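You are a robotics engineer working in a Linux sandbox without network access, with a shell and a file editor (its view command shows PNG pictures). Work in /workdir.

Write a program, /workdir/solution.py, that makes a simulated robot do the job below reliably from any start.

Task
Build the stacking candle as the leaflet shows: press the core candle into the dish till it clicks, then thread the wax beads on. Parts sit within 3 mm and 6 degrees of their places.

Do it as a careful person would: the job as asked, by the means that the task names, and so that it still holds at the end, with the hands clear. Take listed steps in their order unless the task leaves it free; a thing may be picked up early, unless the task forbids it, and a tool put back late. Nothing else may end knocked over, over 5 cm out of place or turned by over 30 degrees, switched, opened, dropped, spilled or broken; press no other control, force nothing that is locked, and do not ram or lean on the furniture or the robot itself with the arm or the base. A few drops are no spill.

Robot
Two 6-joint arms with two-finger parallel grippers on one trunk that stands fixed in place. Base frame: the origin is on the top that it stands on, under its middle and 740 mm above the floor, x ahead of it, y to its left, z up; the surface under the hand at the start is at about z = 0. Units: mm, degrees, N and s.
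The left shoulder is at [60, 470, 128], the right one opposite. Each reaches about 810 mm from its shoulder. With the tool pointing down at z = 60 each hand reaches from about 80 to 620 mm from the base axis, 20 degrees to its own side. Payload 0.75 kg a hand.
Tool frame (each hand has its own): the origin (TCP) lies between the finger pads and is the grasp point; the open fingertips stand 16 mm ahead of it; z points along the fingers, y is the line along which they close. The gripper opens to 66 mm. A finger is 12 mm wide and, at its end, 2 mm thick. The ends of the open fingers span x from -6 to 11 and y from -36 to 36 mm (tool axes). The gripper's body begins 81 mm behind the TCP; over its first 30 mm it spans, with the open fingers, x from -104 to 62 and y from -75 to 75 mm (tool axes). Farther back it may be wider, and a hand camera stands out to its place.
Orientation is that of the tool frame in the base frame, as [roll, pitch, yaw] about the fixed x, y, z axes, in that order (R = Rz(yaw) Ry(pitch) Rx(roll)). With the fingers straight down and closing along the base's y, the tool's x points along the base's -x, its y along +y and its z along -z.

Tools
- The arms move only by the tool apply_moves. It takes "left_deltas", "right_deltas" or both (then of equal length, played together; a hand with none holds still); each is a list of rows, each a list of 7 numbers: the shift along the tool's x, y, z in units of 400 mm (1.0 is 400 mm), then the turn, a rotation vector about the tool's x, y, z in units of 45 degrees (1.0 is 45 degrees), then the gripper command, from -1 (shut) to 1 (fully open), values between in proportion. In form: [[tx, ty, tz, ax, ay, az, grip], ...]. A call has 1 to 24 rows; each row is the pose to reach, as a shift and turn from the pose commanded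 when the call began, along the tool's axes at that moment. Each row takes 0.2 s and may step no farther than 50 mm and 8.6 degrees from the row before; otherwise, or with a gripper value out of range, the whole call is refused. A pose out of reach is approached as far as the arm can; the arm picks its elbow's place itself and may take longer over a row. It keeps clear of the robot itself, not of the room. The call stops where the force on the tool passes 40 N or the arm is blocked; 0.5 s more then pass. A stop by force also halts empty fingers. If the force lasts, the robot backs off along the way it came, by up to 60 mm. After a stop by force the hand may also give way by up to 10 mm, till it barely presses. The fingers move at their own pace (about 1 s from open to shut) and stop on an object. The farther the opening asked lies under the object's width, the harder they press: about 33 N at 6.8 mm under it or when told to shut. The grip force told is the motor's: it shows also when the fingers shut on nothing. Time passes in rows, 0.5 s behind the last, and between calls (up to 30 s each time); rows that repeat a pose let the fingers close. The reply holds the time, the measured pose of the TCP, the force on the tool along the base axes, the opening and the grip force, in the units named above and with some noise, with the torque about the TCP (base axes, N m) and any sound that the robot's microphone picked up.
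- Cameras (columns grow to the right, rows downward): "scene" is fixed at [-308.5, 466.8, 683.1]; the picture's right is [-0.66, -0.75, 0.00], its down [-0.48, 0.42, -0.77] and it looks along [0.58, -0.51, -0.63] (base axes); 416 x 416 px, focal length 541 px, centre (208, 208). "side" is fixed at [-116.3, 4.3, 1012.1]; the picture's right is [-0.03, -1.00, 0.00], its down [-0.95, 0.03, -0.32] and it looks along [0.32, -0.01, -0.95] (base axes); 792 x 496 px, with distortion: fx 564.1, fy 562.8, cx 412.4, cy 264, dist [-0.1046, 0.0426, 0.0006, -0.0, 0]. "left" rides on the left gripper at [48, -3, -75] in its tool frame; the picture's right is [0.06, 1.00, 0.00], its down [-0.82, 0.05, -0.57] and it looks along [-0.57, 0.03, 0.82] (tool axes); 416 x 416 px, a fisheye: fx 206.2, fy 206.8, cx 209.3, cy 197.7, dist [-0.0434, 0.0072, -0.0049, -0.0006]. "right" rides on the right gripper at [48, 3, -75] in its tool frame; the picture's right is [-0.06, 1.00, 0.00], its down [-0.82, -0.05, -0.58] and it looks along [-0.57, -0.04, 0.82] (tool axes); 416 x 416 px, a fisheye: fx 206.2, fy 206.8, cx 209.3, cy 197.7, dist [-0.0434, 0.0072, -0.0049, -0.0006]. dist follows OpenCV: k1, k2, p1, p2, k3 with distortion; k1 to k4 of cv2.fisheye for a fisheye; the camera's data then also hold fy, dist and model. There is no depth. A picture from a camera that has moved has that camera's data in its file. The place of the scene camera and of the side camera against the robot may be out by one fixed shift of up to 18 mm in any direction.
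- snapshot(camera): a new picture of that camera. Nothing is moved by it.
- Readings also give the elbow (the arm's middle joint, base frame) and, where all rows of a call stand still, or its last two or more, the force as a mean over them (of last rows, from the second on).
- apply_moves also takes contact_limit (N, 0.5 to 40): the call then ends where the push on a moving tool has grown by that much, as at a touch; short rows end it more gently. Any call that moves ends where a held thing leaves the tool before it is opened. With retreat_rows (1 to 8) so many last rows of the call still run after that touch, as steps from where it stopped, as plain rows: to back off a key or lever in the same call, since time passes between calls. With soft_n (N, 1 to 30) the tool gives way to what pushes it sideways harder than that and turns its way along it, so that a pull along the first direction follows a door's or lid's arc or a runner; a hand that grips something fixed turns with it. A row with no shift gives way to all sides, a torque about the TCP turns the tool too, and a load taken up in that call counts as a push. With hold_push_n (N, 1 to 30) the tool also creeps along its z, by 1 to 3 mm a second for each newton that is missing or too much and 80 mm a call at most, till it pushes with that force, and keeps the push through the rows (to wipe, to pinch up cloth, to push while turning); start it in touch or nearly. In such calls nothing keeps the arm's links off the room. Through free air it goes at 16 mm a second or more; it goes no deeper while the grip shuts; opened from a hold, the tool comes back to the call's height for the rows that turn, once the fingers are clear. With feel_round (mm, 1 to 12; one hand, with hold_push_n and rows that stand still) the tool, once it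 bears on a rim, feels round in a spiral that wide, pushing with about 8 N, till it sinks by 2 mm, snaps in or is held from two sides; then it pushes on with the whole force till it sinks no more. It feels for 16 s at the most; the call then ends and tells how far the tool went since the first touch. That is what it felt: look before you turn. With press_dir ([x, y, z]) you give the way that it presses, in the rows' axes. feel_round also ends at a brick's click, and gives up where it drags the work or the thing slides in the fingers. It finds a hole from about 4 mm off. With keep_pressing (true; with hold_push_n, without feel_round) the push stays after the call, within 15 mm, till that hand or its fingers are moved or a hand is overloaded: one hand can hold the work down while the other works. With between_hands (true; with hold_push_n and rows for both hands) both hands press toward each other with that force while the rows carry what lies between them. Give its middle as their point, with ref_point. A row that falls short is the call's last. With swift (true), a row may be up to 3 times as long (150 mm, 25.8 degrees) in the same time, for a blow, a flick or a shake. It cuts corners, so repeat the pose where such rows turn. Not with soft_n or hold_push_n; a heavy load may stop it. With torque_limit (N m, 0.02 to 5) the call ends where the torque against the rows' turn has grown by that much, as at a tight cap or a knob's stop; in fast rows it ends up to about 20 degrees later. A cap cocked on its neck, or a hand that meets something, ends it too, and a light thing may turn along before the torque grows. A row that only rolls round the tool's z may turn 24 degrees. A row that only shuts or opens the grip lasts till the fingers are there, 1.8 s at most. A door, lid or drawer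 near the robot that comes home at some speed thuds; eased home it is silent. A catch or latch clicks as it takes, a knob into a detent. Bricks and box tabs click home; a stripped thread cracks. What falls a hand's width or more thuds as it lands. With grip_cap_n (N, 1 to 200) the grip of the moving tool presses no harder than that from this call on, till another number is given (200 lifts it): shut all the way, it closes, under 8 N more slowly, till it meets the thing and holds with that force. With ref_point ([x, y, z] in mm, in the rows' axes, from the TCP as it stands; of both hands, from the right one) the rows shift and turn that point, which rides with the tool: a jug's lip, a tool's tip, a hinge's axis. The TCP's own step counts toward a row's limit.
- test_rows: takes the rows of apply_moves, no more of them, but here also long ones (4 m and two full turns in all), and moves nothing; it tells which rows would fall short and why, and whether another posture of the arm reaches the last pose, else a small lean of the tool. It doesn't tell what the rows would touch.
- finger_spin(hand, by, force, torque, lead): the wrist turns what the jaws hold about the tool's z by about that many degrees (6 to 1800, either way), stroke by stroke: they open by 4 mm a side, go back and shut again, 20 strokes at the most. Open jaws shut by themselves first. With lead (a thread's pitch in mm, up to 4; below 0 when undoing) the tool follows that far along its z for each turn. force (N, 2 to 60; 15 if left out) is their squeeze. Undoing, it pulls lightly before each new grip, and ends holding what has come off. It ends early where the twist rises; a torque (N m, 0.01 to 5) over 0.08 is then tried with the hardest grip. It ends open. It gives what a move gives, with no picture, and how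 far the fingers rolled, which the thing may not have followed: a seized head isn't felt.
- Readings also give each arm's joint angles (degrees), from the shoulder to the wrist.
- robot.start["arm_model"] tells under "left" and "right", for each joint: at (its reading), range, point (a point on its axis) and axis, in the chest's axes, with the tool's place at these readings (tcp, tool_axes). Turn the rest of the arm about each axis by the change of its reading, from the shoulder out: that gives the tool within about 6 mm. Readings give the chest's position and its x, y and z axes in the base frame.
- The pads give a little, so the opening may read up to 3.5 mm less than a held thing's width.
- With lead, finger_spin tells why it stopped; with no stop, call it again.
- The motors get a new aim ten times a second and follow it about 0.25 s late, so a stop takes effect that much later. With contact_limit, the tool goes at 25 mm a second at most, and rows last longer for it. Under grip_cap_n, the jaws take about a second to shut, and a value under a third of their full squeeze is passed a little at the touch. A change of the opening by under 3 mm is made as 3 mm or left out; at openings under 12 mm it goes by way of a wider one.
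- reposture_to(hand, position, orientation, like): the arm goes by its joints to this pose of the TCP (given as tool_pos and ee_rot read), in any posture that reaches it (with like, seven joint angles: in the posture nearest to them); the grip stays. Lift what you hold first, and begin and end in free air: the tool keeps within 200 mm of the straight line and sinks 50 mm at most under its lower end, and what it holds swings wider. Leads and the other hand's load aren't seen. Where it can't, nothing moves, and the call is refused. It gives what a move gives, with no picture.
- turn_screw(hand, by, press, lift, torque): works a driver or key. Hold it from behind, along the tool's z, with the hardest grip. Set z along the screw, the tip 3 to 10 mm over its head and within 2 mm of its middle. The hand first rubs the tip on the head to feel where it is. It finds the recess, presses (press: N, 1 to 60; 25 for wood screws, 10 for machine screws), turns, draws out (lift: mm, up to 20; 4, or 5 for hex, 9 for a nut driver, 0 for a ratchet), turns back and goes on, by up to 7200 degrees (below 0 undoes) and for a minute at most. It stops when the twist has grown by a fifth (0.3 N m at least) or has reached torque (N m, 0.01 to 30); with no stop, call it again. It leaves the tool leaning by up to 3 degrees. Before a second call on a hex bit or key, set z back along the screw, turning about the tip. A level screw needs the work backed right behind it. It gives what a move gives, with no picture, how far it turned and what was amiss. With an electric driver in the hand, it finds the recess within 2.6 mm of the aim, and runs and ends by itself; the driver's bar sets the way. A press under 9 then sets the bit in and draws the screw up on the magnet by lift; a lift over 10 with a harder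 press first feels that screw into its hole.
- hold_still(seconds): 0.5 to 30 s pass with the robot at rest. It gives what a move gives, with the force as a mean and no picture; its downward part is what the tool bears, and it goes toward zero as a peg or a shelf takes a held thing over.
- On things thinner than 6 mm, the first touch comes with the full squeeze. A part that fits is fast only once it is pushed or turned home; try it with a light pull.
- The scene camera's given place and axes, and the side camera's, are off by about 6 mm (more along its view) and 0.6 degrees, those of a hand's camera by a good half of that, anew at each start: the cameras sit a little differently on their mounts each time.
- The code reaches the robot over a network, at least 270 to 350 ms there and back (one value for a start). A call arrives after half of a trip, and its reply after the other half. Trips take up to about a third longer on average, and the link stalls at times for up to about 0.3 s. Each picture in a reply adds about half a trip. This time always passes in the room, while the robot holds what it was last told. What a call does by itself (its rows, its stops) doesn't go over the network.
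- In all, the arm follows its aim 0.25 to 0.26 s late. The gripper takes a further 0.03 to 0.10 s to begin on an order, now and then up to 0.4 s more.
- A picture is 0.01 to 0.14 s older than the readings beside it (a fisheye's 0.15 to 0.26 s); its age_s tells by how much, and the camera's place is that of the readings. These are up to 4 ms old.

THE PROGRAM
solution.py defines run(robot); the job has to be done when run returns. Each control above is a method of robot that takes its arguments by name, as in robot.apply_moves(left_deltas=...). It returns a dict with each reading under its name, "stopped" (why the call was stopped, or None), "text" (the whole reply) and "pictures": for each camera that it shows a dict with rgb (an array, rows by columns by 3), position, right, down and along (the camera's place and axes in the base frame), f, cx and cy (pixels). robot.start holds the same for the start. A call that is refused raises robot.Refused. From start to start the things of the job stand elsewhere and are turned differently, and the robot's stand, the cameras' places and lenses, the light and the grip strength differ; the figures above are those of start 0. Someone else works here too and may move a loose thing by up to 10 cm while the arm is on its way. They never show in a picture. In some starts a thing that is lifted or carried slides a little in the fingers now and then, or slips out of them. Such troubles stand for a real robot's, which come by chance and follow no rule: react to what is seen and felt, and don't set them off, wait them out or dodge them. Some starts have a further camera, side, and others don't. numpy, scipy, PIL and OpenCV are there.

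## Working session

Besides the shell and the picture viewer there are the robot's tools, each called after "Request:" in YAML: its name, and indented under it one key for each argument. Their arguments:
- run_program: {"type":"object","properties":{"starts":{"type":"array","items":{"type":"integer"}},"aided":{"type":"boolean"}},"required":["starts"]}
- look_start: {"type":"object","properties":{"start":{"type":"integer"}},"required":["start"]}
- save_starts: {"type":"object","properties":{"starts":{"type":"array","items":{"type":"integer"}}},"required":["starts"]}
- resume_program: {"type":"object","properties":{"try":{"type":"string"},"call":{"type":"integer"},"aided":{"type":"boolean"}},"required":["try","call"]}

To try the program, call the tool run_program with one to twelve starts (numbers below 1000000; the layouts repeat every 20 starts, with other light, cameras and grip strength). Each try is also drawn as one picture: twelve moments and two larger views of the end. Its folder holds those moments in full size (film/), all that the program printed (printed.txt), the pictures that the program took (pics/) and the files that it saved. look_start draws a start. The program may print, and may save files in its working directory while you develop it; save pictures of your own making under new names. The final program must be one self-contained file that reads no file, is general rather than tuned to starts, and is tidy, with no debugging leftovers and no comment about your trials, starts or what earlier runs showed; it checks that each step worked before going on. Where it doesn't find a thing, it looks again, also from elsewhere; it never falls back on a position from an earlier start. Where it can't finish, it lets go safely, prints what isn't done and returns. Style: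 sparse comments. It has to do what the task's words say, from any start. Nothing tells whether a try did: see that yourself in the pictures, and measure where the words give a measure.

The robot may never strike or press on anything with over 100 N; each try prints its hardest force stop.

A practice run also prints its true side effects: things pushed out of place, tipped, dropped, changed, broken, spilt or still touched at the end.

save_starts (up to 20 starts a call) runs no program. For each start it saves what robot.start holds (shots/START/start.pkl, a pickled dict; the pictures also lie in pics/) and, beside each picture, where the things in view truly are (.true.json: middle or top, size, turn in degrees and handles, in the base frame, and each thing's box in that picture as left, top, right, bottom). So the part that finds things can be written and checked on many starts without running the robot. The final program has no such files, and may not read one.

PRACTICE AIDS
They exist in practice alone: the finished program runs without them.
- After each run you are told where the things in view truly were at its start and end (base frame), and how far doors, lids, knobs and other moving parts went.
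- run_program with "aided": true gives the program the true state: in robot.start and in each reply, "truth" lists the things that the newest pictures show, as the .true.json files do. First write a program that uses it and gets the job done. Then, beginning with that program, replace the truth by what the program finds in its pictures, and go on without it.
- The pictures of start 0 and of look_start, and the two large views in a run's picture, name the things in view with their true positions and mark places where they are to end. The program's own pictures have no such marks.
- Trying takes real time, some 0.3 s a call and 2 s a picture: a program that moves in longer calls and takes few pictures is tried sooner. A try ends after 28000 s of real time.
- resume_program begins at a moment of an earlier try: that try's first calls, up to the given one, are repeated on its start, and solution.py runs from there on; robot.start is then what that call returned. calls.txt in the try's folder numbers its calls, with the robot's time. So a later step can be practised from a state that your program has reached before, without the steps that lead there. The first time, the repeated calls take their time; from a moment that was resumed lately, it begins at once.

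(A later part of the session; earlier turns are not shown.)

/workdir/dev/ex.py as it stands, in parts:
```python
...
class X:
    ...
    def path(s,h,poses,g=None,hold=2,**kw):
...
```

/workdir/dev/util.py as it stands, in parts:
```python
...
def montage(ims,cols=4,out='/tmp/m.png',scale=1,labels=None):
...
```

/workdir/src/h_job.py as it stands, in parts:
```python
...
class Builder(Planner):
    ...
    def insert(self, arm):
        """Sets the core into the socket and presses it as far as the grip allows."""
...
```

```bash
cd /workdir; sed -n 1130,1704p solution.py
```

```text
    def align(self, arm, picture):
        """Finds the board in an arm's first picture. The very first one fixes the frame."""
        view = arm.view(picture, arm.opening)
        seen = Board.seek(view)
        gain = seen and seen.gain(view)
        if gain is None:
            return None
        view.balance(gain)
        if self.scene.board is None:
            if fit([view], seen, [15, 15, 0.01, 0.01, 0.01, 3], (30, 20))[1] < 5:
                return None
            self.scene.board, arm.prior[[0, 6, 7]] = seen, (8, 60, 60)
            arm.doubt = np.diag(arm.prior ** 2)
        board = self.scene.board
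        turn = board.R @ seen.R.T
        view.p, view.R = board.p + turn @ (view.p - seen.p), turn @ view.R
        fit([view], board, [12, 12, 8, 4, 4, 4], (30, 20, 14, 10), mover=view)
        return view

    def look(self, arm):
        """A picture from the hand's camera, placed by the board's edges; None till the board has been seen."""
        picture = self.robot.snapshot(camera=arm.name)['pictures'][arm.name]
        if arm.opening > OPEN - 1 and len(arm.mounts) < 5:
            arm.find_fingers(picture)
        view = arm.view(picture, arm.opening) if arm.sightings else self.align(arm, picture)
        if view and arm.locate(view, self.scene.board):
            arm.anchor(view)
            gain = self.scene.board.gain(view)
            arm.gains += [] if gain is None else [gain]
        elif arm.sightings:
            view.p, view.R = arm.pose()
        return view if arm.sightings else None


# ---------------------------------------------------------------- choosing grips

class Planner(Rig):
    """Chooses the arm and the grip with which a part can be both picked up and put in its place."""
    PAD, END = np.array([3.5, 0, 9.5]), np.array([3.5, 0, 16])
    BACK, LIFT = 75.0, 60.0

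    def __init__(self, robot):
        super().__init__(robot)
        self.tried, self.aside, self.loyalty = [], None, 0

    def rate(self, arm, p, R, opening, part, spare=1.0):
        """The cost of each row of tool poses, endless where one is out of reach or touches something."""
        scene, q = self.scene, arm.solve(p, R)
        slack = arm.slack(q).min(-1)
        cost, able = np.full(len(q), np.inf), slack > spare
        if able.any():
            X, radii = arm.spheres(q[able], opening, loaded=False)
            extra = (scene.overhang(p[able, :1, None]) - 25).clip(0) if part else 0  # where a part lies, there is room
            ground, near, leeway, bounds = ((d - radii).min((1, 2)) for d in (
                scene.board.distance(X), scene.distance(X, [part]), scene.leeway(X, extra), scene.bounds(X, extra)))
            least = np.min([slack[able], near, 2 * ground, bounds], 0)
            intrusion = (radii - scene.leeway(X)).clip(0)[..., -len(BODY) - 4:].mean((1, 2))
            cost[able] = (3 * np.exp(-slack[able] / 9) + 3 * np.exp(-near.clip(0) / 8) + intrusion / 15
                          + (15 - leeway).clip(0) / 20 + 3.5 * ramp(leeway, -15, -50)
                          + np.where(least > spare, 3 * ramp(least, 3.5, 1), np.inf))
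        return cost

    def opening_for(self, part):
        return min(part.width + 22, OPEN)

    def heights(self, part):
        """The heights of the part's middle between which it has to come straight down onto its place."""
        mouth = self.scene.dish.p[2]
        if part is self.scene.core:
            return mouth + part.half + 25, mouth + part.half - Dish.DEPTH - 12
        tip = mouth - Dish.DEPTH + 2 * self.scene.core.half
        return tip + part.half + 22, max(self.scene.dish.seat(part)[2] + 4, tip - 100)

    def placing(self, arm, part, held, spare=1.0):
        """The best turn of the part over the dish for this grip, with its cost."""
        turns = np.arange(0, 360, 7.5)
        Q = self.scene.board.R @ spin(2, turns)
        R = (Q @ held[1].T)[:, None]
        middles = self.scene.dish.p * [1, 1, 0] + np.linspace(*self.heights(part), 3)[:, None] * UP
        p = middles - R @ held[0]
        p = np.concatenate([p, p[:, -1:] - R[..., 2] * self.BACK / 2], 1)
        cost = self.rate(arm, p, R, self.opening_for(part), part, spare)
        if part.light and part is not self.scene.core:
            cost += 0.8 * (R[:, 0, :, 2] @ self.scene.board.R[:, 0]).clip(0)  # it would not show against the leaflet
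        if part.sides or part.flutes:
            cost += 2.5 * (turns % (360 / (part.sides or part.flutes)) != 0)
        return cost.min(), Q[cost.argmin()]

    def taking(self, arm, part, p, R, spare=1.0):
        """The cost of coming in to each of these tool poses, and of lifting the part from there."""
        p, R = p[:, None], R[:, None]
        p = np.concatenate([p, p - R[..., 2] * self.BACK / 2, p - R[..., 2] * self.BACK, p + UP * self.LIFT], 1)
        return self.rate(arm, p, R, self.opening_for(part), part, spare)

    def grips(self, part, tilts):
        """Each arm's best grip at these tilts to the part's axis: cost, arm, pose in the hand, the part's axes."""
        azimuths = np.arange(90, 450, 360 / part.sides if part.sides else 15)
        for axes in [part.R] + [part.R @ FLIP] * part.reversible:
            for tilt in tilts:
                if part.half * abs(np.cos(np.radians(tilt))) > 80:
                    continue
                spots = part.grips(tilt)
                along, up, price = np.tile(spots, (len(azimuths), 1)).T[..., None]
                turn = inv(aim(azimuths.repeat(len(spots)), tilt))
                R = axes @ inv(turn)
                offset = self.PAD - along * turn[..., 2] - up * R[:, 2] * [1, 0, 1]
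                p = part.p - (R @ offset[..., None])[..., 0]
                for arm in self.arms:
                    cost = self.taking(arm, part, p, R) + price[:, 0] + 2 * alike(R, self.tried, 25)
                    cost -= self.loyalty * ramp(norm(arm.solve(p - R[..., 2] * self.BACK, R) - arm.q), 40, 0)
                    k = cost.argmin()
                    if np.isfinite(cost[k]):
                        yield cost[k], arm, (offset[k], turn[k]), axes

    def direct(self, part):
        """The best grip with which the part can go straight to its place, if there is any."""
        options = [(cost + self.placing(arm, part, held)[0] + abs(angle(held[1][:, 2], -UP) - 40) / 15, arm, held, axes)
                   for cost, arm, held, axes in self.grips(part, (20, 28, 34, 40, 45, 55, 65))]
        cost, *best = min(options, key=lambda option: option[0], default=[np.inf])
        return best if cost < 12.5 else None

    def set_downs(self, part, arm, held):
        """Good ways to set the part down on the board with this grip: cost, the pose to let go in, the resting pose."""
        scene, settled = self.scene, copy(part)
        x, y, azimuth = grid(range(-90, 91, 45), range(-225, 226, 45), range(0, 360, 30)).reshape(-1, 3).T
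        places, turns = scene.board.p + np.c_[x, y, 0 * x] @ scene.board.R.T, spin(2, azimuth)
        for tilt in (0, 25, 45, 58, -25, -45):
            lean = settled.R = aim(0, tilt) @ held[1]
            settled.p = scene.board.p
            scene.rest(settled)
            tipping = angle(lean[:, 2], settled.R[:, 2])
            if tipping > (6 if part is scene.core else 36) or (part is scene.core and settled.standing):
                continue
            p, R = places + (2 - (part.corners @ lean[2]).min()) * UP, turns @ lean
            X = p[:, None] + part.skin()[::5] @ inv(R)
            room = np.minimum(scene.distance(X, [part]), 10 - scene.board.beyond(X)).min(1)
            free = np.flatnonzero(room > 15)
            tool = R[free] @ held[1].T
            cost = self.taking(arm, part, p[free] - tool @ held[0], tool) + 60 / room[free]
            upright = abs(settled.R[2, 2]) if part.reversible else settled.R[2, 2]
            cost += norm(p[free] - part.p) / 300 + tipping / 30 + 2 * (1 - upright)
            for price, k in sorted(zip(cost, free))[:20:5]:
                yield price, (p[k], R[k]), (np.r_[p[k, :2], settled.p[2]], turns[k] @ settled.R)

    def detour(self, part):
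        """A grip with which to set the part down so that it can then go to its place, or at least lies better."""
        tilts = (0, 20, 40, 65, 90, 115, 140, 160, -20, -40, -65, -90, -115, -140, -160)
        options = [(cost + price, grip, aside, rested)
                   for cost, *grip in sorted(self.grips(part, tilts), key=lambda option: option[0])[:10]
                   for price, aside, rested in self.set_downs(part, *grip[:2]) if np.isfinite(price)]
        options, before = sorted(options, key=lambda option: option[0]), (part.p, part.R)
        for _, grip, self.aside, (part.p, part.R) in options[:30]:
            works = self.direct(part)
            part.p, part.R = before
            if works:
                return grip
        if not options:
            part.lost = True
            raise Trouble(f'there is no way to take the {part.name}')
        _, grip, self.aside, _ = options[0]
        return grip

    def plan(self, part, loyalty=0.7):
        """The arm and the part's pose in that hand; `aside` tells where it has to be set down first.

        Loyalty is the bonus for a grip that the hand is already in line with.
        """
        self.aside, self.loyalty = None, loyalty
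        arm, held, part.R = self.direct(part) or self.detour(part)
        return arm, held

    def cheapest(self, cost, *choices):
        """The arm and the choices that go with the least cost, from a row of costs for each arm."""
        if not np.isfinite(np.min(cost)):
            raise Trouble('a place is out of both hands\' reach')
        a, k = np.unravel_index(np.argmin(cost), np.shape(cost))
        return self.arms[a], *(choice[k] for choice in choices)

    def plan_turn(self, bead):
        """An arm, and the tool's axes before and after it takes the twist out of a mounted bead."""
        R = self.scene.board.R @ aim(*grid(np.arange(90, 450, 360 / (bead.sides or 24)), (58, 66)).reshape(-1, 2).T)
        ends = spin(2, bead.twist) @ R, R
        return self.cheapest([sum(self.taking(arm, bead, bead.p - R @ self.PAD, R) for R in ends)
                              for arm in self.arms], *ends)

    def plan_pose(self, point, offset, tilts, heights, opening, part=None, unlike=()):
        """An arm and a tool pose that has the point at this offset, with room to move up and down."""
        azimuth, tilt = grid(range(0, 360, 15), tilts).reshape(-1, 2).T
        R = aim(azimuth, tilt)
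        p = point - R @ offset
        way = p[:, None] + np.outer(heights, UP)
        cost = np.array([self.rate(arm, way, R[:, None], opening, part) + 0.5 * arm.parked for arm in self.arms])
        return self.cheapest(cost + tilt / 5 + 3 * alike(R, unlike, 70) + self.random.uniform(0, 0.5, cost.shape), p, R)


# ---------------------------------------------------------------- the job

class Builder(Planner):
    # Places to look from, for the left arm: x, y, z, azimuth and tilt of the tool.
    STATIONS = [(310, 290, 315, -35, 0), (200, 150, 310, 0, 0), (190, 240, 310, -90, 0),
                (400, 210, 295, -90, 0), (330, 330, 310, 10, 0)]
    MORE_STATIONS = [(250, 60, 300, -120, 5), (300, 130, 300, 0, 0), (380, 60, 290, -60, 20), (250, 330, 300, 80, 0)]
    TRIES = 14

    def visit(self, arm, p, R):
        arm.grip = arm.grip if arm.load else OPEN
        self.travel(arm, p, R)
        return self.look(arm)

    def tour(self, arm, stations):
        for x, y, z, azimuth, tilt in stations:
            view = self.visit(arm, np.array([x, y * arm.side, z], float), aim(azimuth * arm.side, tilt))
            if view:
                yield view

    def look_at(self, point, views=()):
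        """A view of this point from close by, and from another side than these views."""
        return self.visit(*self.plan_pose(point, [-55, 0, 115], [0, 15, 30], [0], OPEN, unlike=[v.R for v in views]))

    def survey(self):
        scene, views = self.scene, []
        for arm in self.arms:
            self.rise(arm)
        for arm in self.arms:
            seen = list(self.tour(arm, self.STATIONS))
            if len(arm.sightings) < 4:
                seen += self.tour(arm, self.MORE_STATIONS)
            if len(arm.sightings) < 2:
                raise Defeat(f'the {arm.name} hand does not see the work board')
            if not views:
                arm.recentre([scene.board, *seen])
            views += seen[1:]
        scene.mast = np.mean([arm.error[6:8] for arm in self.arms], 0)
        for part in [part for part in (scene.dish, scene.core, *scene.beads) if not scene.seek(part, views)]:
            self.search(part)
        scene.place_holder()

    def roam(self):
        """Views from the stations and then from all over the table."""
        for stations in (self.STATIONS, self.MORE_STATIONS):
            for arm in sorted(self.arms, key=lambda arm: arm.parked):
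                yield from self.tour(arm, stations)
        for y, x in grid(range(-400, 401, 160), (80, 250, 420)).reshape(-1, 2):
            with suppress(Trouble):
                yield self.look_at(np.array([x, y, 175]))

    def search(self, part):
        """Looks for a lost part from place after place. One that lies askew is then looked at from all sides."""
        part.tumbled, views = part is not self.scene.dish, []
        part.searches += 1
        for view in self.roam():
            views.append(view)
            enough = len(views) >= min(3 * part.searches, 12)
            if enough and self.scene.seek(part, views, least=0.6 if len(views) < 10 else 0.42):
                break
        else:
            raise Defeat(f'the {part.name} is nowhere to be seen')
        if part.tumbled and part.R[2, 2] < 0.999:
            views = []
            for _ in range(3):
                views.append(self.look_at(part.p, views))
            self.scene.seek(part, views, around=part.p)
        part.lost = False

    def pose_for(self, p, R, held):
        """The tool pose that goes with this pose of the part."""
        R = R @ held[1].T
        return p - R @ held[0], R

    def near(self, arm, p, R, distance, turn):
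        at, axes = arm.pose()
        return norm(at - p) < distance and norm(rotvec(R @ axes.T)) < turn

    def withdraw(self, arm):
        """Draws the hand back along its fingers, as far as the arm can."""
        p, R = arm.pose()
        way = p - np.linspace(0, self.BACK, 11)[:, None] * R[:, 2]
        slack = arm.slack(arm.solve(way, R))
        self.reach(arm, way[np.logical_and.accumulate(slack > min(-2, slack[0] - 0.1))][-1], R)

    def let_go(self, arm, part):
        arm.load = None
        self.set_grip(arm, self.opening_for(part))
        self.withdraw(arm)

    # Picking up

    def come_over(self, part):
        """Brings the open fingers round the part, looking on the way whether it still lies there."""
        seen_by, looks = None, 0
        for _ in range(10):
            arm, held = self.plan(part, 0.7 + looks ** 2)
            p, R = self.pose_for(part.p, part.R, held)
            p = p - self.BACK * R[:, 2]
            if seen_by is arm and arm.synced and self.near(arm, p, R, 25, 20):
                if self.close_in(arm, part, held):
                    return arm
                self.withdraw(arm)
                looks = 0
            else:
                arm.grip = self.opening_for(part)
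                self.travel(arm, p, R)
                looks += 1
            seen_by = arm
            if not self.scene.update(part, self.look(arm)):
                seen_by, looks = None, 0
                self.search(part)
        raise Trouble(f'the fingers do not get round the {part.name}')

    def close_in(self, arm, part, held):
        planned, axis, R = part.p, part.R[:, 2], part.R @ held[1].T
        self.tried.append(R)
        for back in (self.BACK, 22, 0, 0, 0):
            if part.sides or part is self.scene.core:
                R = part.R @ held[1].T
            p = part.p - R @ held[0]
            if back != 22 and self.near(arm, p - back * R[:, 2], R, 10 if back else 2.5, 4):
                continue
            if not (arm.synced and np.isfinite(self.taking(arm, part, p[None], R[None], spare=0))):
                return False
            self.reach(arm, p - back * R[:, 2], R, settle=0 if back else 1)
            seen = self.scene.examine(part, [self.look(arm)], 6) > 0.25
            if not seen or norm(part.p - planned) > 12 or angle(part.R[:, 2], axis) > 20:
                return False
        return self.near(arm, part.p - R @ held[0], R, 5, 8)

    def fetch(self, part):
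        arm = self.come_over(part)
        p, R = arm.pose()
        self.set_grip(arm, 0)
        if abs(arm.opening + 1 - part.width) > 4.5:
            self.let_go(arm, part)
            raise Trouble(f'the grip on the {part.name} is not right')
        arm.origin = part.p, part.R
        if part is self.scene.core and part.standing:
            self.scene.place_holder()
        part.p = part.p - R[:, 1] * ((part.p - p) @ R[:, 1])
        arm.take(part, p, R)
        p, R = arm.pose()
        self.reach(arm, p + 28 * UP, R, pace=8)
        self.reach(arm, p + self.LIFT * UP, R)
        return arm

    def put_back(self, arm):
        part = arm.load
        for _ in range(2):
            self.watch(arm)
            p, R = self.pose_for(*arm.origin, arm.held)
            self.travel(arm, p + self.LIFT * UP, R)
        self.reach(arm, p + 25 * UP, R, settle=2)
        self.reach(arm, p + UP, R, pace=6, free=False)
        part.p, part.R = arm.origin
        self.let_go(arm, part)

    # Putting in place

    def watch(self, arm):
        """Looks at how the part sits in the hand. Returns the view and the part's match."""
        view, part = self.look(arm), arm.load
        part.p, part.R = view.p + view.R @ arm.held[0], view.R @ arm.held[1]
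        share = self.scene.examine_held(part, view)
        if share > 0.22:
            if part.flutes:
                part.find_flutes(view)
            arm.take(part, view.p, view.R)
        return view, share

    def bring_over(self, arm):
        """Carries the load to above its place and gives the turn that it is to have there."""
        part, scene = arm.load, self.scene
        self.watch(arm)
        for _ in range(4):
            cost, Q = self.placing(arm, part, arm.held, spare=0)
            if not np.isfinite(cost):
                raise Trouble(f'the {part.name} cannot be put in its place as it is held')
            planned = scene.dish.p
            self.travel(arm, *self.pose_for(np.r_[planned[:2], self.heights(part)[0]], Q, arm.held))
            view, _ = self.watch(arm)
            if not scene.examine_dish(view, part) and not scene.seek(scene.dish, [view]):
                self.search(scene.dish)
            elif norm(scene.dish.p - planned) < 15:
                return Q
        raise Trouble('the dish does not stay in its place')

    def lower(self, arm, Q, z, **options):
        """Moves the load's middle to this height on the candle's axis. Returns how far it stays above that."""
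        p, R = self.pose_for(np.r_[self.scene.dish.p[:2], z], Q, arm.held)
        self.reach(arm, p, R, **options)
        return arm.pose()[0][2] - p[2]

    def centre(self, arm, Q, z, within, rounds):
        """Moves and looks till the load's lower end is on the candle's axis."""
        part = arm.load
        for _ in range(rounds):
            self.lower(arm, Q, z, settle=2)
            view, share = self.watch(arm)
            sure = self.scene.examine_dish(view, part) and share > 0.15
            miss = norm((part.placed(-part.half * UP) - self.scene.dish.p)[:2])
            if sure and miss < within and angle(part.R[:, 2], UP) < 2.5:
                return True
        return sure and miss < 2 * within

    def insert(self, arm):
        """Sets the core into the socket and presses it as far as the grip allows."""
        scene, core = self.scene, self.scene.core
        core.sunk, self.clicked = 0, False
        Q = self.bring_over(arm)
        mouth = scene.dish.p[2] + core.half
        for _ in range(4):
            self.centre(arm, Q, mouth + 14, 3, 2)
            if not self.centre(arm, Q, mouth + 7, 1, 5):
                continue
            if all(self.lower(arm, Q, mouth - depth, pace=5, free=False) < 6.5 for depth in (2, 8, 11, 15)):
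                return self.press(arm, 28)
            view, _ = self.watch(arm)  # the foot stands on the socket's rim, which tells how far off it is
            core.ground(view.eye, scene.dish.p[2])
            arm.take(core, view.p, view.R)
            p, R = arm.pose()
            self.reach(arm, p + 10 * UP, R)
        raise Trouble('the core does not go into the socket')

    def press(self, arm, most):
        """Presses straight down till it clicks, the force is reached or the fingers slide, and eases off."""
        (p, R), (start, axes) = arm.command, arm.pose()
        for _ in range(28):
            off, turned = arm.pose()[0] - start, rotvec(arm.pose()[1] @ axes.T)
            if self.clicked or arm.force[2] > most or off[2] < -7:
                break
            p, R = p - 0.7 * off * [1, 1, 0] - 3 * UP, rot(-0.7 * turned) @ R
            self.play(arm, [arm.joints(p, R)] * 3)
        self.play(arm, np.linspace(arm.joints(*arm.command), arm.q + arm.lag.mean(1), 6))

    def push_home(self):
        """Presses the core on its shoulder, with the fingers shut round the wick."""
        scene, core = self.scene, self.scene.core
        arm, p, R = self.plan_pose(core.placed(core.SHOULDER * UP), self.END, range(8, 33, 4), (-20, 35), 24, core)
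        arm.grip = 24
        self.travel(arm, p + 35 * UP, R)
        try:
            for above in (15, 1, 1, 1):
                if not scene.examine_dish(self.look(arm), lean=1):
                    raise Trouble('the core does not stand where it was')
                p = core.placed((core.SHOULDER + above) * UP) - R @ self.END
                if not self.near(arm, p, R, 1.5, 3):
                    self.reach(arm, p, R, settle=1)
            self.set_grip(arm, 0)
            self.press(arm, 32)
        finally:
            self.set_grip(arm, 24)
            self.reach(arm, arm.pose()[0] + 35 * UP, R)
        if not self.clicked:
            raise Trouble('the core has not clicked')
        scene.examine_dish(self.look(arm))

    def sinks(self, arm, Q, z):
        """Lowers the bead and tells whether it went freely; the soft arm may trail a little without a touch."""
        above = self.lower(arm, Q, z, pace=8, free=False)
        return above < 7 or (above < 11 and arm.force[2] < 6)

    def thread(self, arm):
        """Leads the bead over the wick and down the core."""
        bead = arm.load
        Q = self.bring_over(arm)
        top, low = self.heights(bead)
        for _ in range(3):
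            if self.centre(arm, Q, top - 8, 1.5, 4):
                steps = np.linspace(top - 8, low, int((top - low) / 18) + 2)[1:]
                if all(self.sinks(arm, Q, z) or z < top - 2 * bead.half - 55 for z in steps):
                    return
        raise Trouble(f'the {bead.name} does not go onto the core')

    def square_up(self, bead):
        """Takes a mounted bead from the side and turns its flats or flutes in line with the board."""
        arm, before, after = self.plan_turn(bead)
        arm.grip, offset = OPEN, 2 * UP - before @ self.PAD
        self.travel(arm, bead.p + offset - self.BACK * before[:, 2], before)
        try:
            for back in (30, 0):
                if not self.scene.examine_dish(self.look(arm)):
                    raise Trouble('the candle does not stand where it was')
                self.reach(arm, bead.p + offset - back * before[:, 2], before, settle=2)
            self.set_grip(arm, 0)
            p, R = arm.pose()
            self.reach(arm, bead.p + after @ R.T @ (p - bead.p), after, pace=6, free=False)
        finally:
            self.let_go(arm, bead)
        self.park(arm)

    # Checking, and getting over mishaps

    def empty(self, arm):
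        """Lets go of what is on the candle or has slipped away, and puts anything else back."""
        part, scene = arm.load, self.scene
        p, R = arm.pose()
        off = p + R @ arm.held[0] - scene.dish.p
        on_candle = norm(off[:2]) < 12 and off[2] + scene.dish.p[2] < self.heights(part)[0] - 32
        if arm.holds(part) and not on_candle:
            return self.put_back(arm)
        part.p, part.R, part.lost = scene.dish.seat(part), np.eye(3), True
        self.let_go(arm, part)

    def is_mounted(self, part):
        """Looks whether the part is in its place, from here and then from elsewhere."""
        scene, dish = self.scene, self.scene.dish
        arm, earlier = min(self.arms, key=lambda arm: arm.parked), []
        for _ in range(3):
            if earlier or norm((arm.pose()[0] - dish.p)[:2]) > 110:
                point = np.r_[dish.p[:2], max(dish.seat(part)[2], 110)]
                view = self.visit(*self.plan_pose(point, 100 * UP, [36, 40], [0], OPEN, unlike=earlier))
            else:
                view = self.look(arm)
            earlier.append(view.R)
            if (scene.examine_dish(view) or scene.seek(dish, [view], around=dish.p)) and scene.examine_seat(part, view):
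                dish.mounted.append(part)
                dish.carry()
                return True
        return False

    def transfer(self, part):
        arm = self.fetch(part)
        if self.aside:
            arm.origin, part.tumbled = self.aside, True
        else:
            (self.insert if part is self.scene.core else self.thread)(arm)

    def mount(self, part):
        """Gets one part into its place, taking stock after each step and each mishap."""
        mounted, self.tried, turns = self.scene.dish.mounted, [], 0
        for _ in range(self.TRIES):
            try:
                for arm in self.arms:
                    if arm.load:
                        self.empty(arm)
                if part.lost and not self.is_mounted(part):
                    self.search(part)
                if part not in mounted:
                    self.transfer(part)
                elif abs(part.twist) > 4.5 and turns < 2:
                    turns += 1
                    self.square_up(part)
                else:
                    return self.clicked or self.push_home()
            except MISHAPS as mishap:
                print(f'Mishap: {mishap}.')
                part.tumbled = True
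            if part in mounted:
                mounted.remove(part)
        raise Defeat(f'the {part.name} could not be put in its place')

    def finish(self):
        """Leaves the hands empty and clear, and says what is not done."""
        for arm in self.arms:
            with suppress(*MISHAPS):
                if arm.load:
                    self.empty(arm)
            with suppress(*MISHAPS):
                if arm.load:
                    self.let_go(arm, arm.load)
                if arm.sightings and not arm.parked:
                    self.park(arm)
        done = self.scene.dish.mounted if self.clicked else []
        missing = [part.name for part in (self.scene.core, *self.scene.beads) if part not in done]
        print(f'Not in place: {", ".join(missing)}.' if missing else 'The stacking candle is built.')


def run(robot):
    builder = Builder(robot)
    try:
        builder.survey()
        for part in (builder.scene.core, *builder.scene.beads):
            builder.mount(part)
    except (Defeat, *MISHAPS) as reason:
        print(f'Giving up: {reason}.')
    builder.finish()
```

```bash
cd /workdir; ls runs/035_start21000/pics | grep -v json | tr '\n' ' ' | cut -c1-2500; echo; ls runs/035_start21000/pics | head -6; awk '{printf "%s:%s:%s  ", $1,$2,substr($4,1,4)}' runs/035_start21000/calls.txt | cut -c1-6000; echo; sed -n 1,40p dev/util.py
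```

```text
000_left.png 000_right.png 000_scene.png 000_side.png 006_left.png 009_left.png 013_left.png 015_left.png 019_left.png 023_right.png 026_right.png 030_right.png 032_right.png 036_right.png 042_left.png 044_left.png 047_left.png 052_left.png 056_left.png 059_left.png 061_left.png 077_left.png 085_right.png 088_right.png 091_right.png 104_right.png 111_left.png 115_left.png 118_left.png 121_left.png 124_left.png 129_right.png 131_right.png 133_right.png 137_right.png 139_right.png 141_right.png 146_right.png 151_right.png 155_right.png 167_right.png 172_right.png 174_right.png 176_right.png 179_right.png 183_right.png 186_right.png 191_right.png 195_right.png 207_right.png 209_right.png 212_right.png 215_right.png 219_right.png 224_right.png 226_right.png 238_right.png 245_left.png 247_left.png 249_left.png 251_left.png 259_left.png 262_left.png 270_right.png 274_right.png 276_right.png 279_right.png 282_right.png 285_right.png 288_left.png 292_left.png 297_left.png 299_left.png 304_left.png 306_left.png 308_left.png 312_left.png 318_left.png 320_left.png 331_left.png 336_left.png 338_left.png 340_left.png 343_left.png 345_left.png 347_left.png 349_left.png 352_left.png 357_left.png 361_left.png 365_left.png 368_left.png 379_left.png 382_left.png 384_left.png 387_left.png 391_left.png 394_left.png 399_left.png 407_left.png 412_right.png 414_right.png 416_right.png 421_right.png 425_right.png 428_right.png 435_right.png 

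000_left.json
000_left.png
000_right.json
000_right.png
000_scene.json
000_scene.png
1:1.1:repo  2:2.6:repo  3:5.5:appl  4:8.8:appl  5:9.2:snap  6:13.3:appl  7:13.6:snap  8:17.7:appl  9:21.4:appl  10:21.8:snap  11:25.7:appl  12:26.1:snap  13:30.3:appl  14:34.2:appl  15:34.6:snap  16:38.1:appl  17:40.6:appl  18:41.0:snap  19:44.9:appl  20:45.3:snap  21:49.4:appl  22:53.1:appl  23:53.5:snap  24:57.4:appl  25:57.8:snap  26:62.0:appl  27:65.9:appl  28:66.3:snap  29:77.8:appl  30:82.6:appl  31:85.1:appl  32:85.5:snap  33:88.8:appl  34:89.2:snap  35:91.3:appl  36:91.7:snap  37:94.0:appl  38:96.7:appl  39:99.0:appl  40:99.3:snap  41:102.0:appl  42:105.1:appl  43:105.5:snap  44:107.5:appl  45:107.8:snap  46:109.8:appl  47:110.2:snap  48:112.7:appl  49:114.6:appl  50:116.3:appl  51:118.2:appl  52:119.7:appl  53:121.2:appl  54:122.7:appl  55:124.2:appl  56:125.7:appl  57:127.8:appl  58:129.9:appl  59:133.0:appl  60:133.3:snap  61:136.5:appl  62:141.2:appl  63:145.3:appl  64:149.2:appl  65:151.8:appl  66:152.2:snap  67:155.8:appl  68:156.2:snap  69:158.6:appl  70:160.2:appl  71:160.6:snap  72:162.9:appl  73:165.7:appl  74:168.9:appl  75:171.4:appl  76:174.4:appl  77:175.5:repo  78:180.4:appl  79:184.3:appl  80:188.2:appl  81:188.6:snap  82:193.5:appl  83:196.2:appl  84:197.3:repo  85:201.2:appl  86:205.1:appl  87:205.5:snap  88:210.7:appl  89:214.6:appl  90:215.0:snap  91:217.7:appl  92:221.1:appl  93:221.4:snap  94:225.0:appl  95:225.4:snap  96:229.3:appl  97:233.0:appl  98:233.4:snap  99:240.4:appl  100:245.5:appl  101:247.7:appl  102:248.1:snap  103:250.1:appl  104:250.4:snap  105:252.4:appl  106:252.8:snap  107:258.1:appl  108:261.8:appl  109:262.2:snap  110:266.2:appl  111:266.6:snap  112:268.9:appl  113:269.2:snap  114:271.4:appl  115:274.1:appl  116:276.4:appl  117:276.7:snap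  118:282.4:appl  119:287.7:appl  120:291.0:appl  121:291.4:snap  122:293.4:appl  123:295.1:appl  124:296.8:appl  125:297.1:snap  126:299.6:appl  127:301.7:appl  128:304.0:appl  129:306.0:appl  130:308.1:appl  131:310.4:appl  132:312.4:appl  133:314.7:appl  134:316.6:appl  135:319.8:appl  136:320.1:snap  137:325.0:appl  138:328.7:appl  139:332.4:appl  140:332.8:snap  141:336.2:appl  142:336.5:snap  143:339.5:appl  144:339.8:snap  145:342.2:appl  146:342.6:snap  147:345.0:appl  148:347.9:appl  149:350.2:appl  150:350.6:snap  151:355.6:appl  152:358.9:appl  153:359.2:snap  154:361.2:appl  155:362.9:appl  156:364.6:appl  157:365.0:snap  158:367.0:appl  159:368.7:appl  160:370.4:appl  161:370.8:snap  162:373.3:appl  163:375.6:appl  164:377.9:appl  165:380.1:appl  166:382.4:appl  167:384.7:appl  168:387.0:appl  169:389.3:appl  170:391.6:appl  171:394.7:appl  172:395.1:snap  173:399.0:appl  174:399.4:snap  175:403.6:appl  176:404.0:snap  177:406.3:appl  178:408.0:appl  179:408.4:snap  180:410.7:appl  181:413.4:appl  182:415.7:appl  183:416.0:snap  184:419.6:appl  185:422.9:appl  186:425.3:appl  187:425.7:snap  188:427.7:appl  189:428.1:snap  190:430.5:appl  191:432.6:appl  192:435.1:appl  193:437.2:appl  194:439.4:appl  195:441.7:appl  196:444.0:appl  197:446.3:appl  198:448.4:appl  199:451.4:appl  200:451.8:snap  201:456.4:appl  202:460.1:appl  203:465.6:appl  204:470.8:appl  205:473.1:appl  206:473.5:snap  207:476.2:appl  208:476.6:snap  209:479.6:appl  210:480.0:snap  211:482.4:appl  212:482.7:snap  213:484.9:appl  214:488.1:appl  215:490.7:appl  216:493.8:appl  217:494.9:repo  218:499.4:appl  219:499.8:snap  220:504.8:appl  221:509.9:appl  222:510.2:snap  223:513.6:appl  224:518.1:appl  225:519.2:repo  226:523.5:appl  227:527.6:appl  228:530.1:appl  229:530.5:snap  230:532.9:appl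  231:536.6:appl  232:540.3:appl  233:540.7:snap  234:544.2:appl  235:544.6:snap  236:548.6:appl  237:552.3:appl  238:552.7:snap  239:559.8:appl  240:560.1:snap  241:568.6:appl  242:572.5:appl  243:572.8:snap  244:580.1:appl  245:582.6:appl  246:583.0:snap  247:590.2:appl  248:594.2:appl  249:594.6:snap  250:599.6:appl  251:604.2:appl  252:609.0:appl  253:613.7:appl  254:614.1:snap  255:617.2:appl  256:617.6:snap  257:625.0:appl  258:629.5:appl  259:633.9:appl  260:634.3:snap  261:638.4:appl  262:638.8:snap  263:641.1:appl  264:641.5:snap  265:643.6:appl  266:646.3:appl  267:648.6:appl  268:649.0:snap  269:654.0:appl  270:658.2:appl  271:662.5:appl  272:665.0:appl  273:665.4:snap  274:667.5:appl  275:667.8:snap  276:670.3:appl  277:672.4:appl  278:674.6:appl  279:676.8:appl  280:679.0:appl  281:681.0:appl  282:683.1:appl  283:685.3:appl  284:687.2:appl  285:690.3:appl  286:690.7:snap  287:694.5:appl  288:698.0:appl  289:702.3:appl  290:702.6:snap  291:705.6:appl  292:706.0:snap  293:708.7:appl  294:709.0:snap  295:711.4:appl  296:713.1:appl  297:713.5:snap  298:716.8:appl  299:717.2:snap  300:720.2:appl  301:720.6:snap  302:723.5:appl  303:723.9:snap  304:726.2:appl  305:727.9:appl  306:728.2:snap  307:730.6:appl  308:733.3:appl  309:735.8:appl  310:736.2:snap  311:740.7:appl  312:744.8:appl  313:747.1:appl  314:747.4:snap  315:749.5:appl  316:751.2:appl  317:752.9:appl  318:753.3:snap  319:755.3:appl  320:757.0:appl  321:757.3:snap  322:759.7:appl  323:761.8:appl  324:764.0:appl  325:766.3:appl  326:768.6:appl  327:771.0:appl  328:773.3:appl  329:775.6:appl  330:778.7:appl  331:779.0:snap  332:782.3:appl  333:785.8:appl  334:786.3:snap  335:789.6:appl  336:790.0:snap  337:792.3:appl  338:794.0:appl  339:794.4:snap  340:796.7:appl  341:799.4:appl  342:801.7:appl  343:802.0:snap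  344:806.9:appl  345:809.2:appl  346:809.6:snap  347:811.6:appl  348:813.2:appl  349:815.0:appl  350:815.3:snap  351:817.7:appl  352:820.0:appl  353:822.0:appl  354:824.1:appl  355:826.2:appl  356:828.3:appl  357:831.4:appl  358:831.7:snap  359:834.7:appl  360:839.0:appl  361:842.8:appl  362:846.7:appl  363:847.1:snap  364:850.5:appl  365:850.9:snap  366:853.3:appl  367:853.7:snap  368:856.1:appl  369:858.8:appl  370:861.3:appl  371:861.7:snap  372:865.7:appl  373:870.4:appl  374:872.6:appl  375:873.0:snap  376:875.0:appl  377:876.7:appl  378:877.1:snap  379:879.7:appl  380:881.8:appl  381:884.2:appl  382:886.5:appl  383:888.4:appl  384:891.5:appl  385:891.9

import pickle, numpy as np, cv2, glob, sys
def load(run):
    return pickle.load(open(glob.glob(f'/workdir/runs/{run}*/log.pkl')[0],'rb'))
def montage(ims,cols=4,out='/tmp/m.png',scale=1,labels=None):
    H=max(i.shape[0] for i in ims); W=max(i.shape[1] for i in ims)
    t=[]
    for k,i in enumerate(ims):
        a=np.zeros((H,W,3),np.uint8); a[:i.shape[0],:i.shape[1]]=i if i.ndim==3 else i[...,None]
        if scale!=1: a=cv2.resize(a,None,fx=scale,fy=scale,interpolation=cv2.INTER_CUBIC if scale>1 else cv2.INTER_AREA)
        if labels: cv2.putText(a,str(labels[k]),(3,14),0,0.5,(255,255,0),1)
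        t.append(a)
    while len(t)%cols: t.append(t[0]*0)
    M=np.vstack([np.hstack(t[r:r+cols]) for r in range(0,len(t),cols)])
    cv2.imwrite(out,M[:,:,::-1])
def show(L,idx,cols=4,scale=1,out='/tmp/m.png',crop=None):
    ims=[];lab=[]
    for i in idx:
        for c,p in L[i][2]['pictures'].items():
            im=p['rgb']
            if crop: im=im[crop[1]:crop[3],crop[0]:crop[2]]
            ims.append(im);lab.append(f'{i} {c}')
    montage(ims,cols,out,scale,lab)
```

```bash
cd /workdir; python3 - <<'E'
import sys; sys.path.insert(0,'dev')
from util import montage
import cv2
d='runs/035_start21000/pics/'
n=['085_right','091_right','104_right','129_right','141_right','146_right','245_left','251_left','259_left','262_left','297_left','308_left']
montage([cv2.imread(d+k+'.png')[:,:,::-1] for k in n],4,'/tmp/slips21000.png',0.8,n)
E
```

```text
(no output)
```

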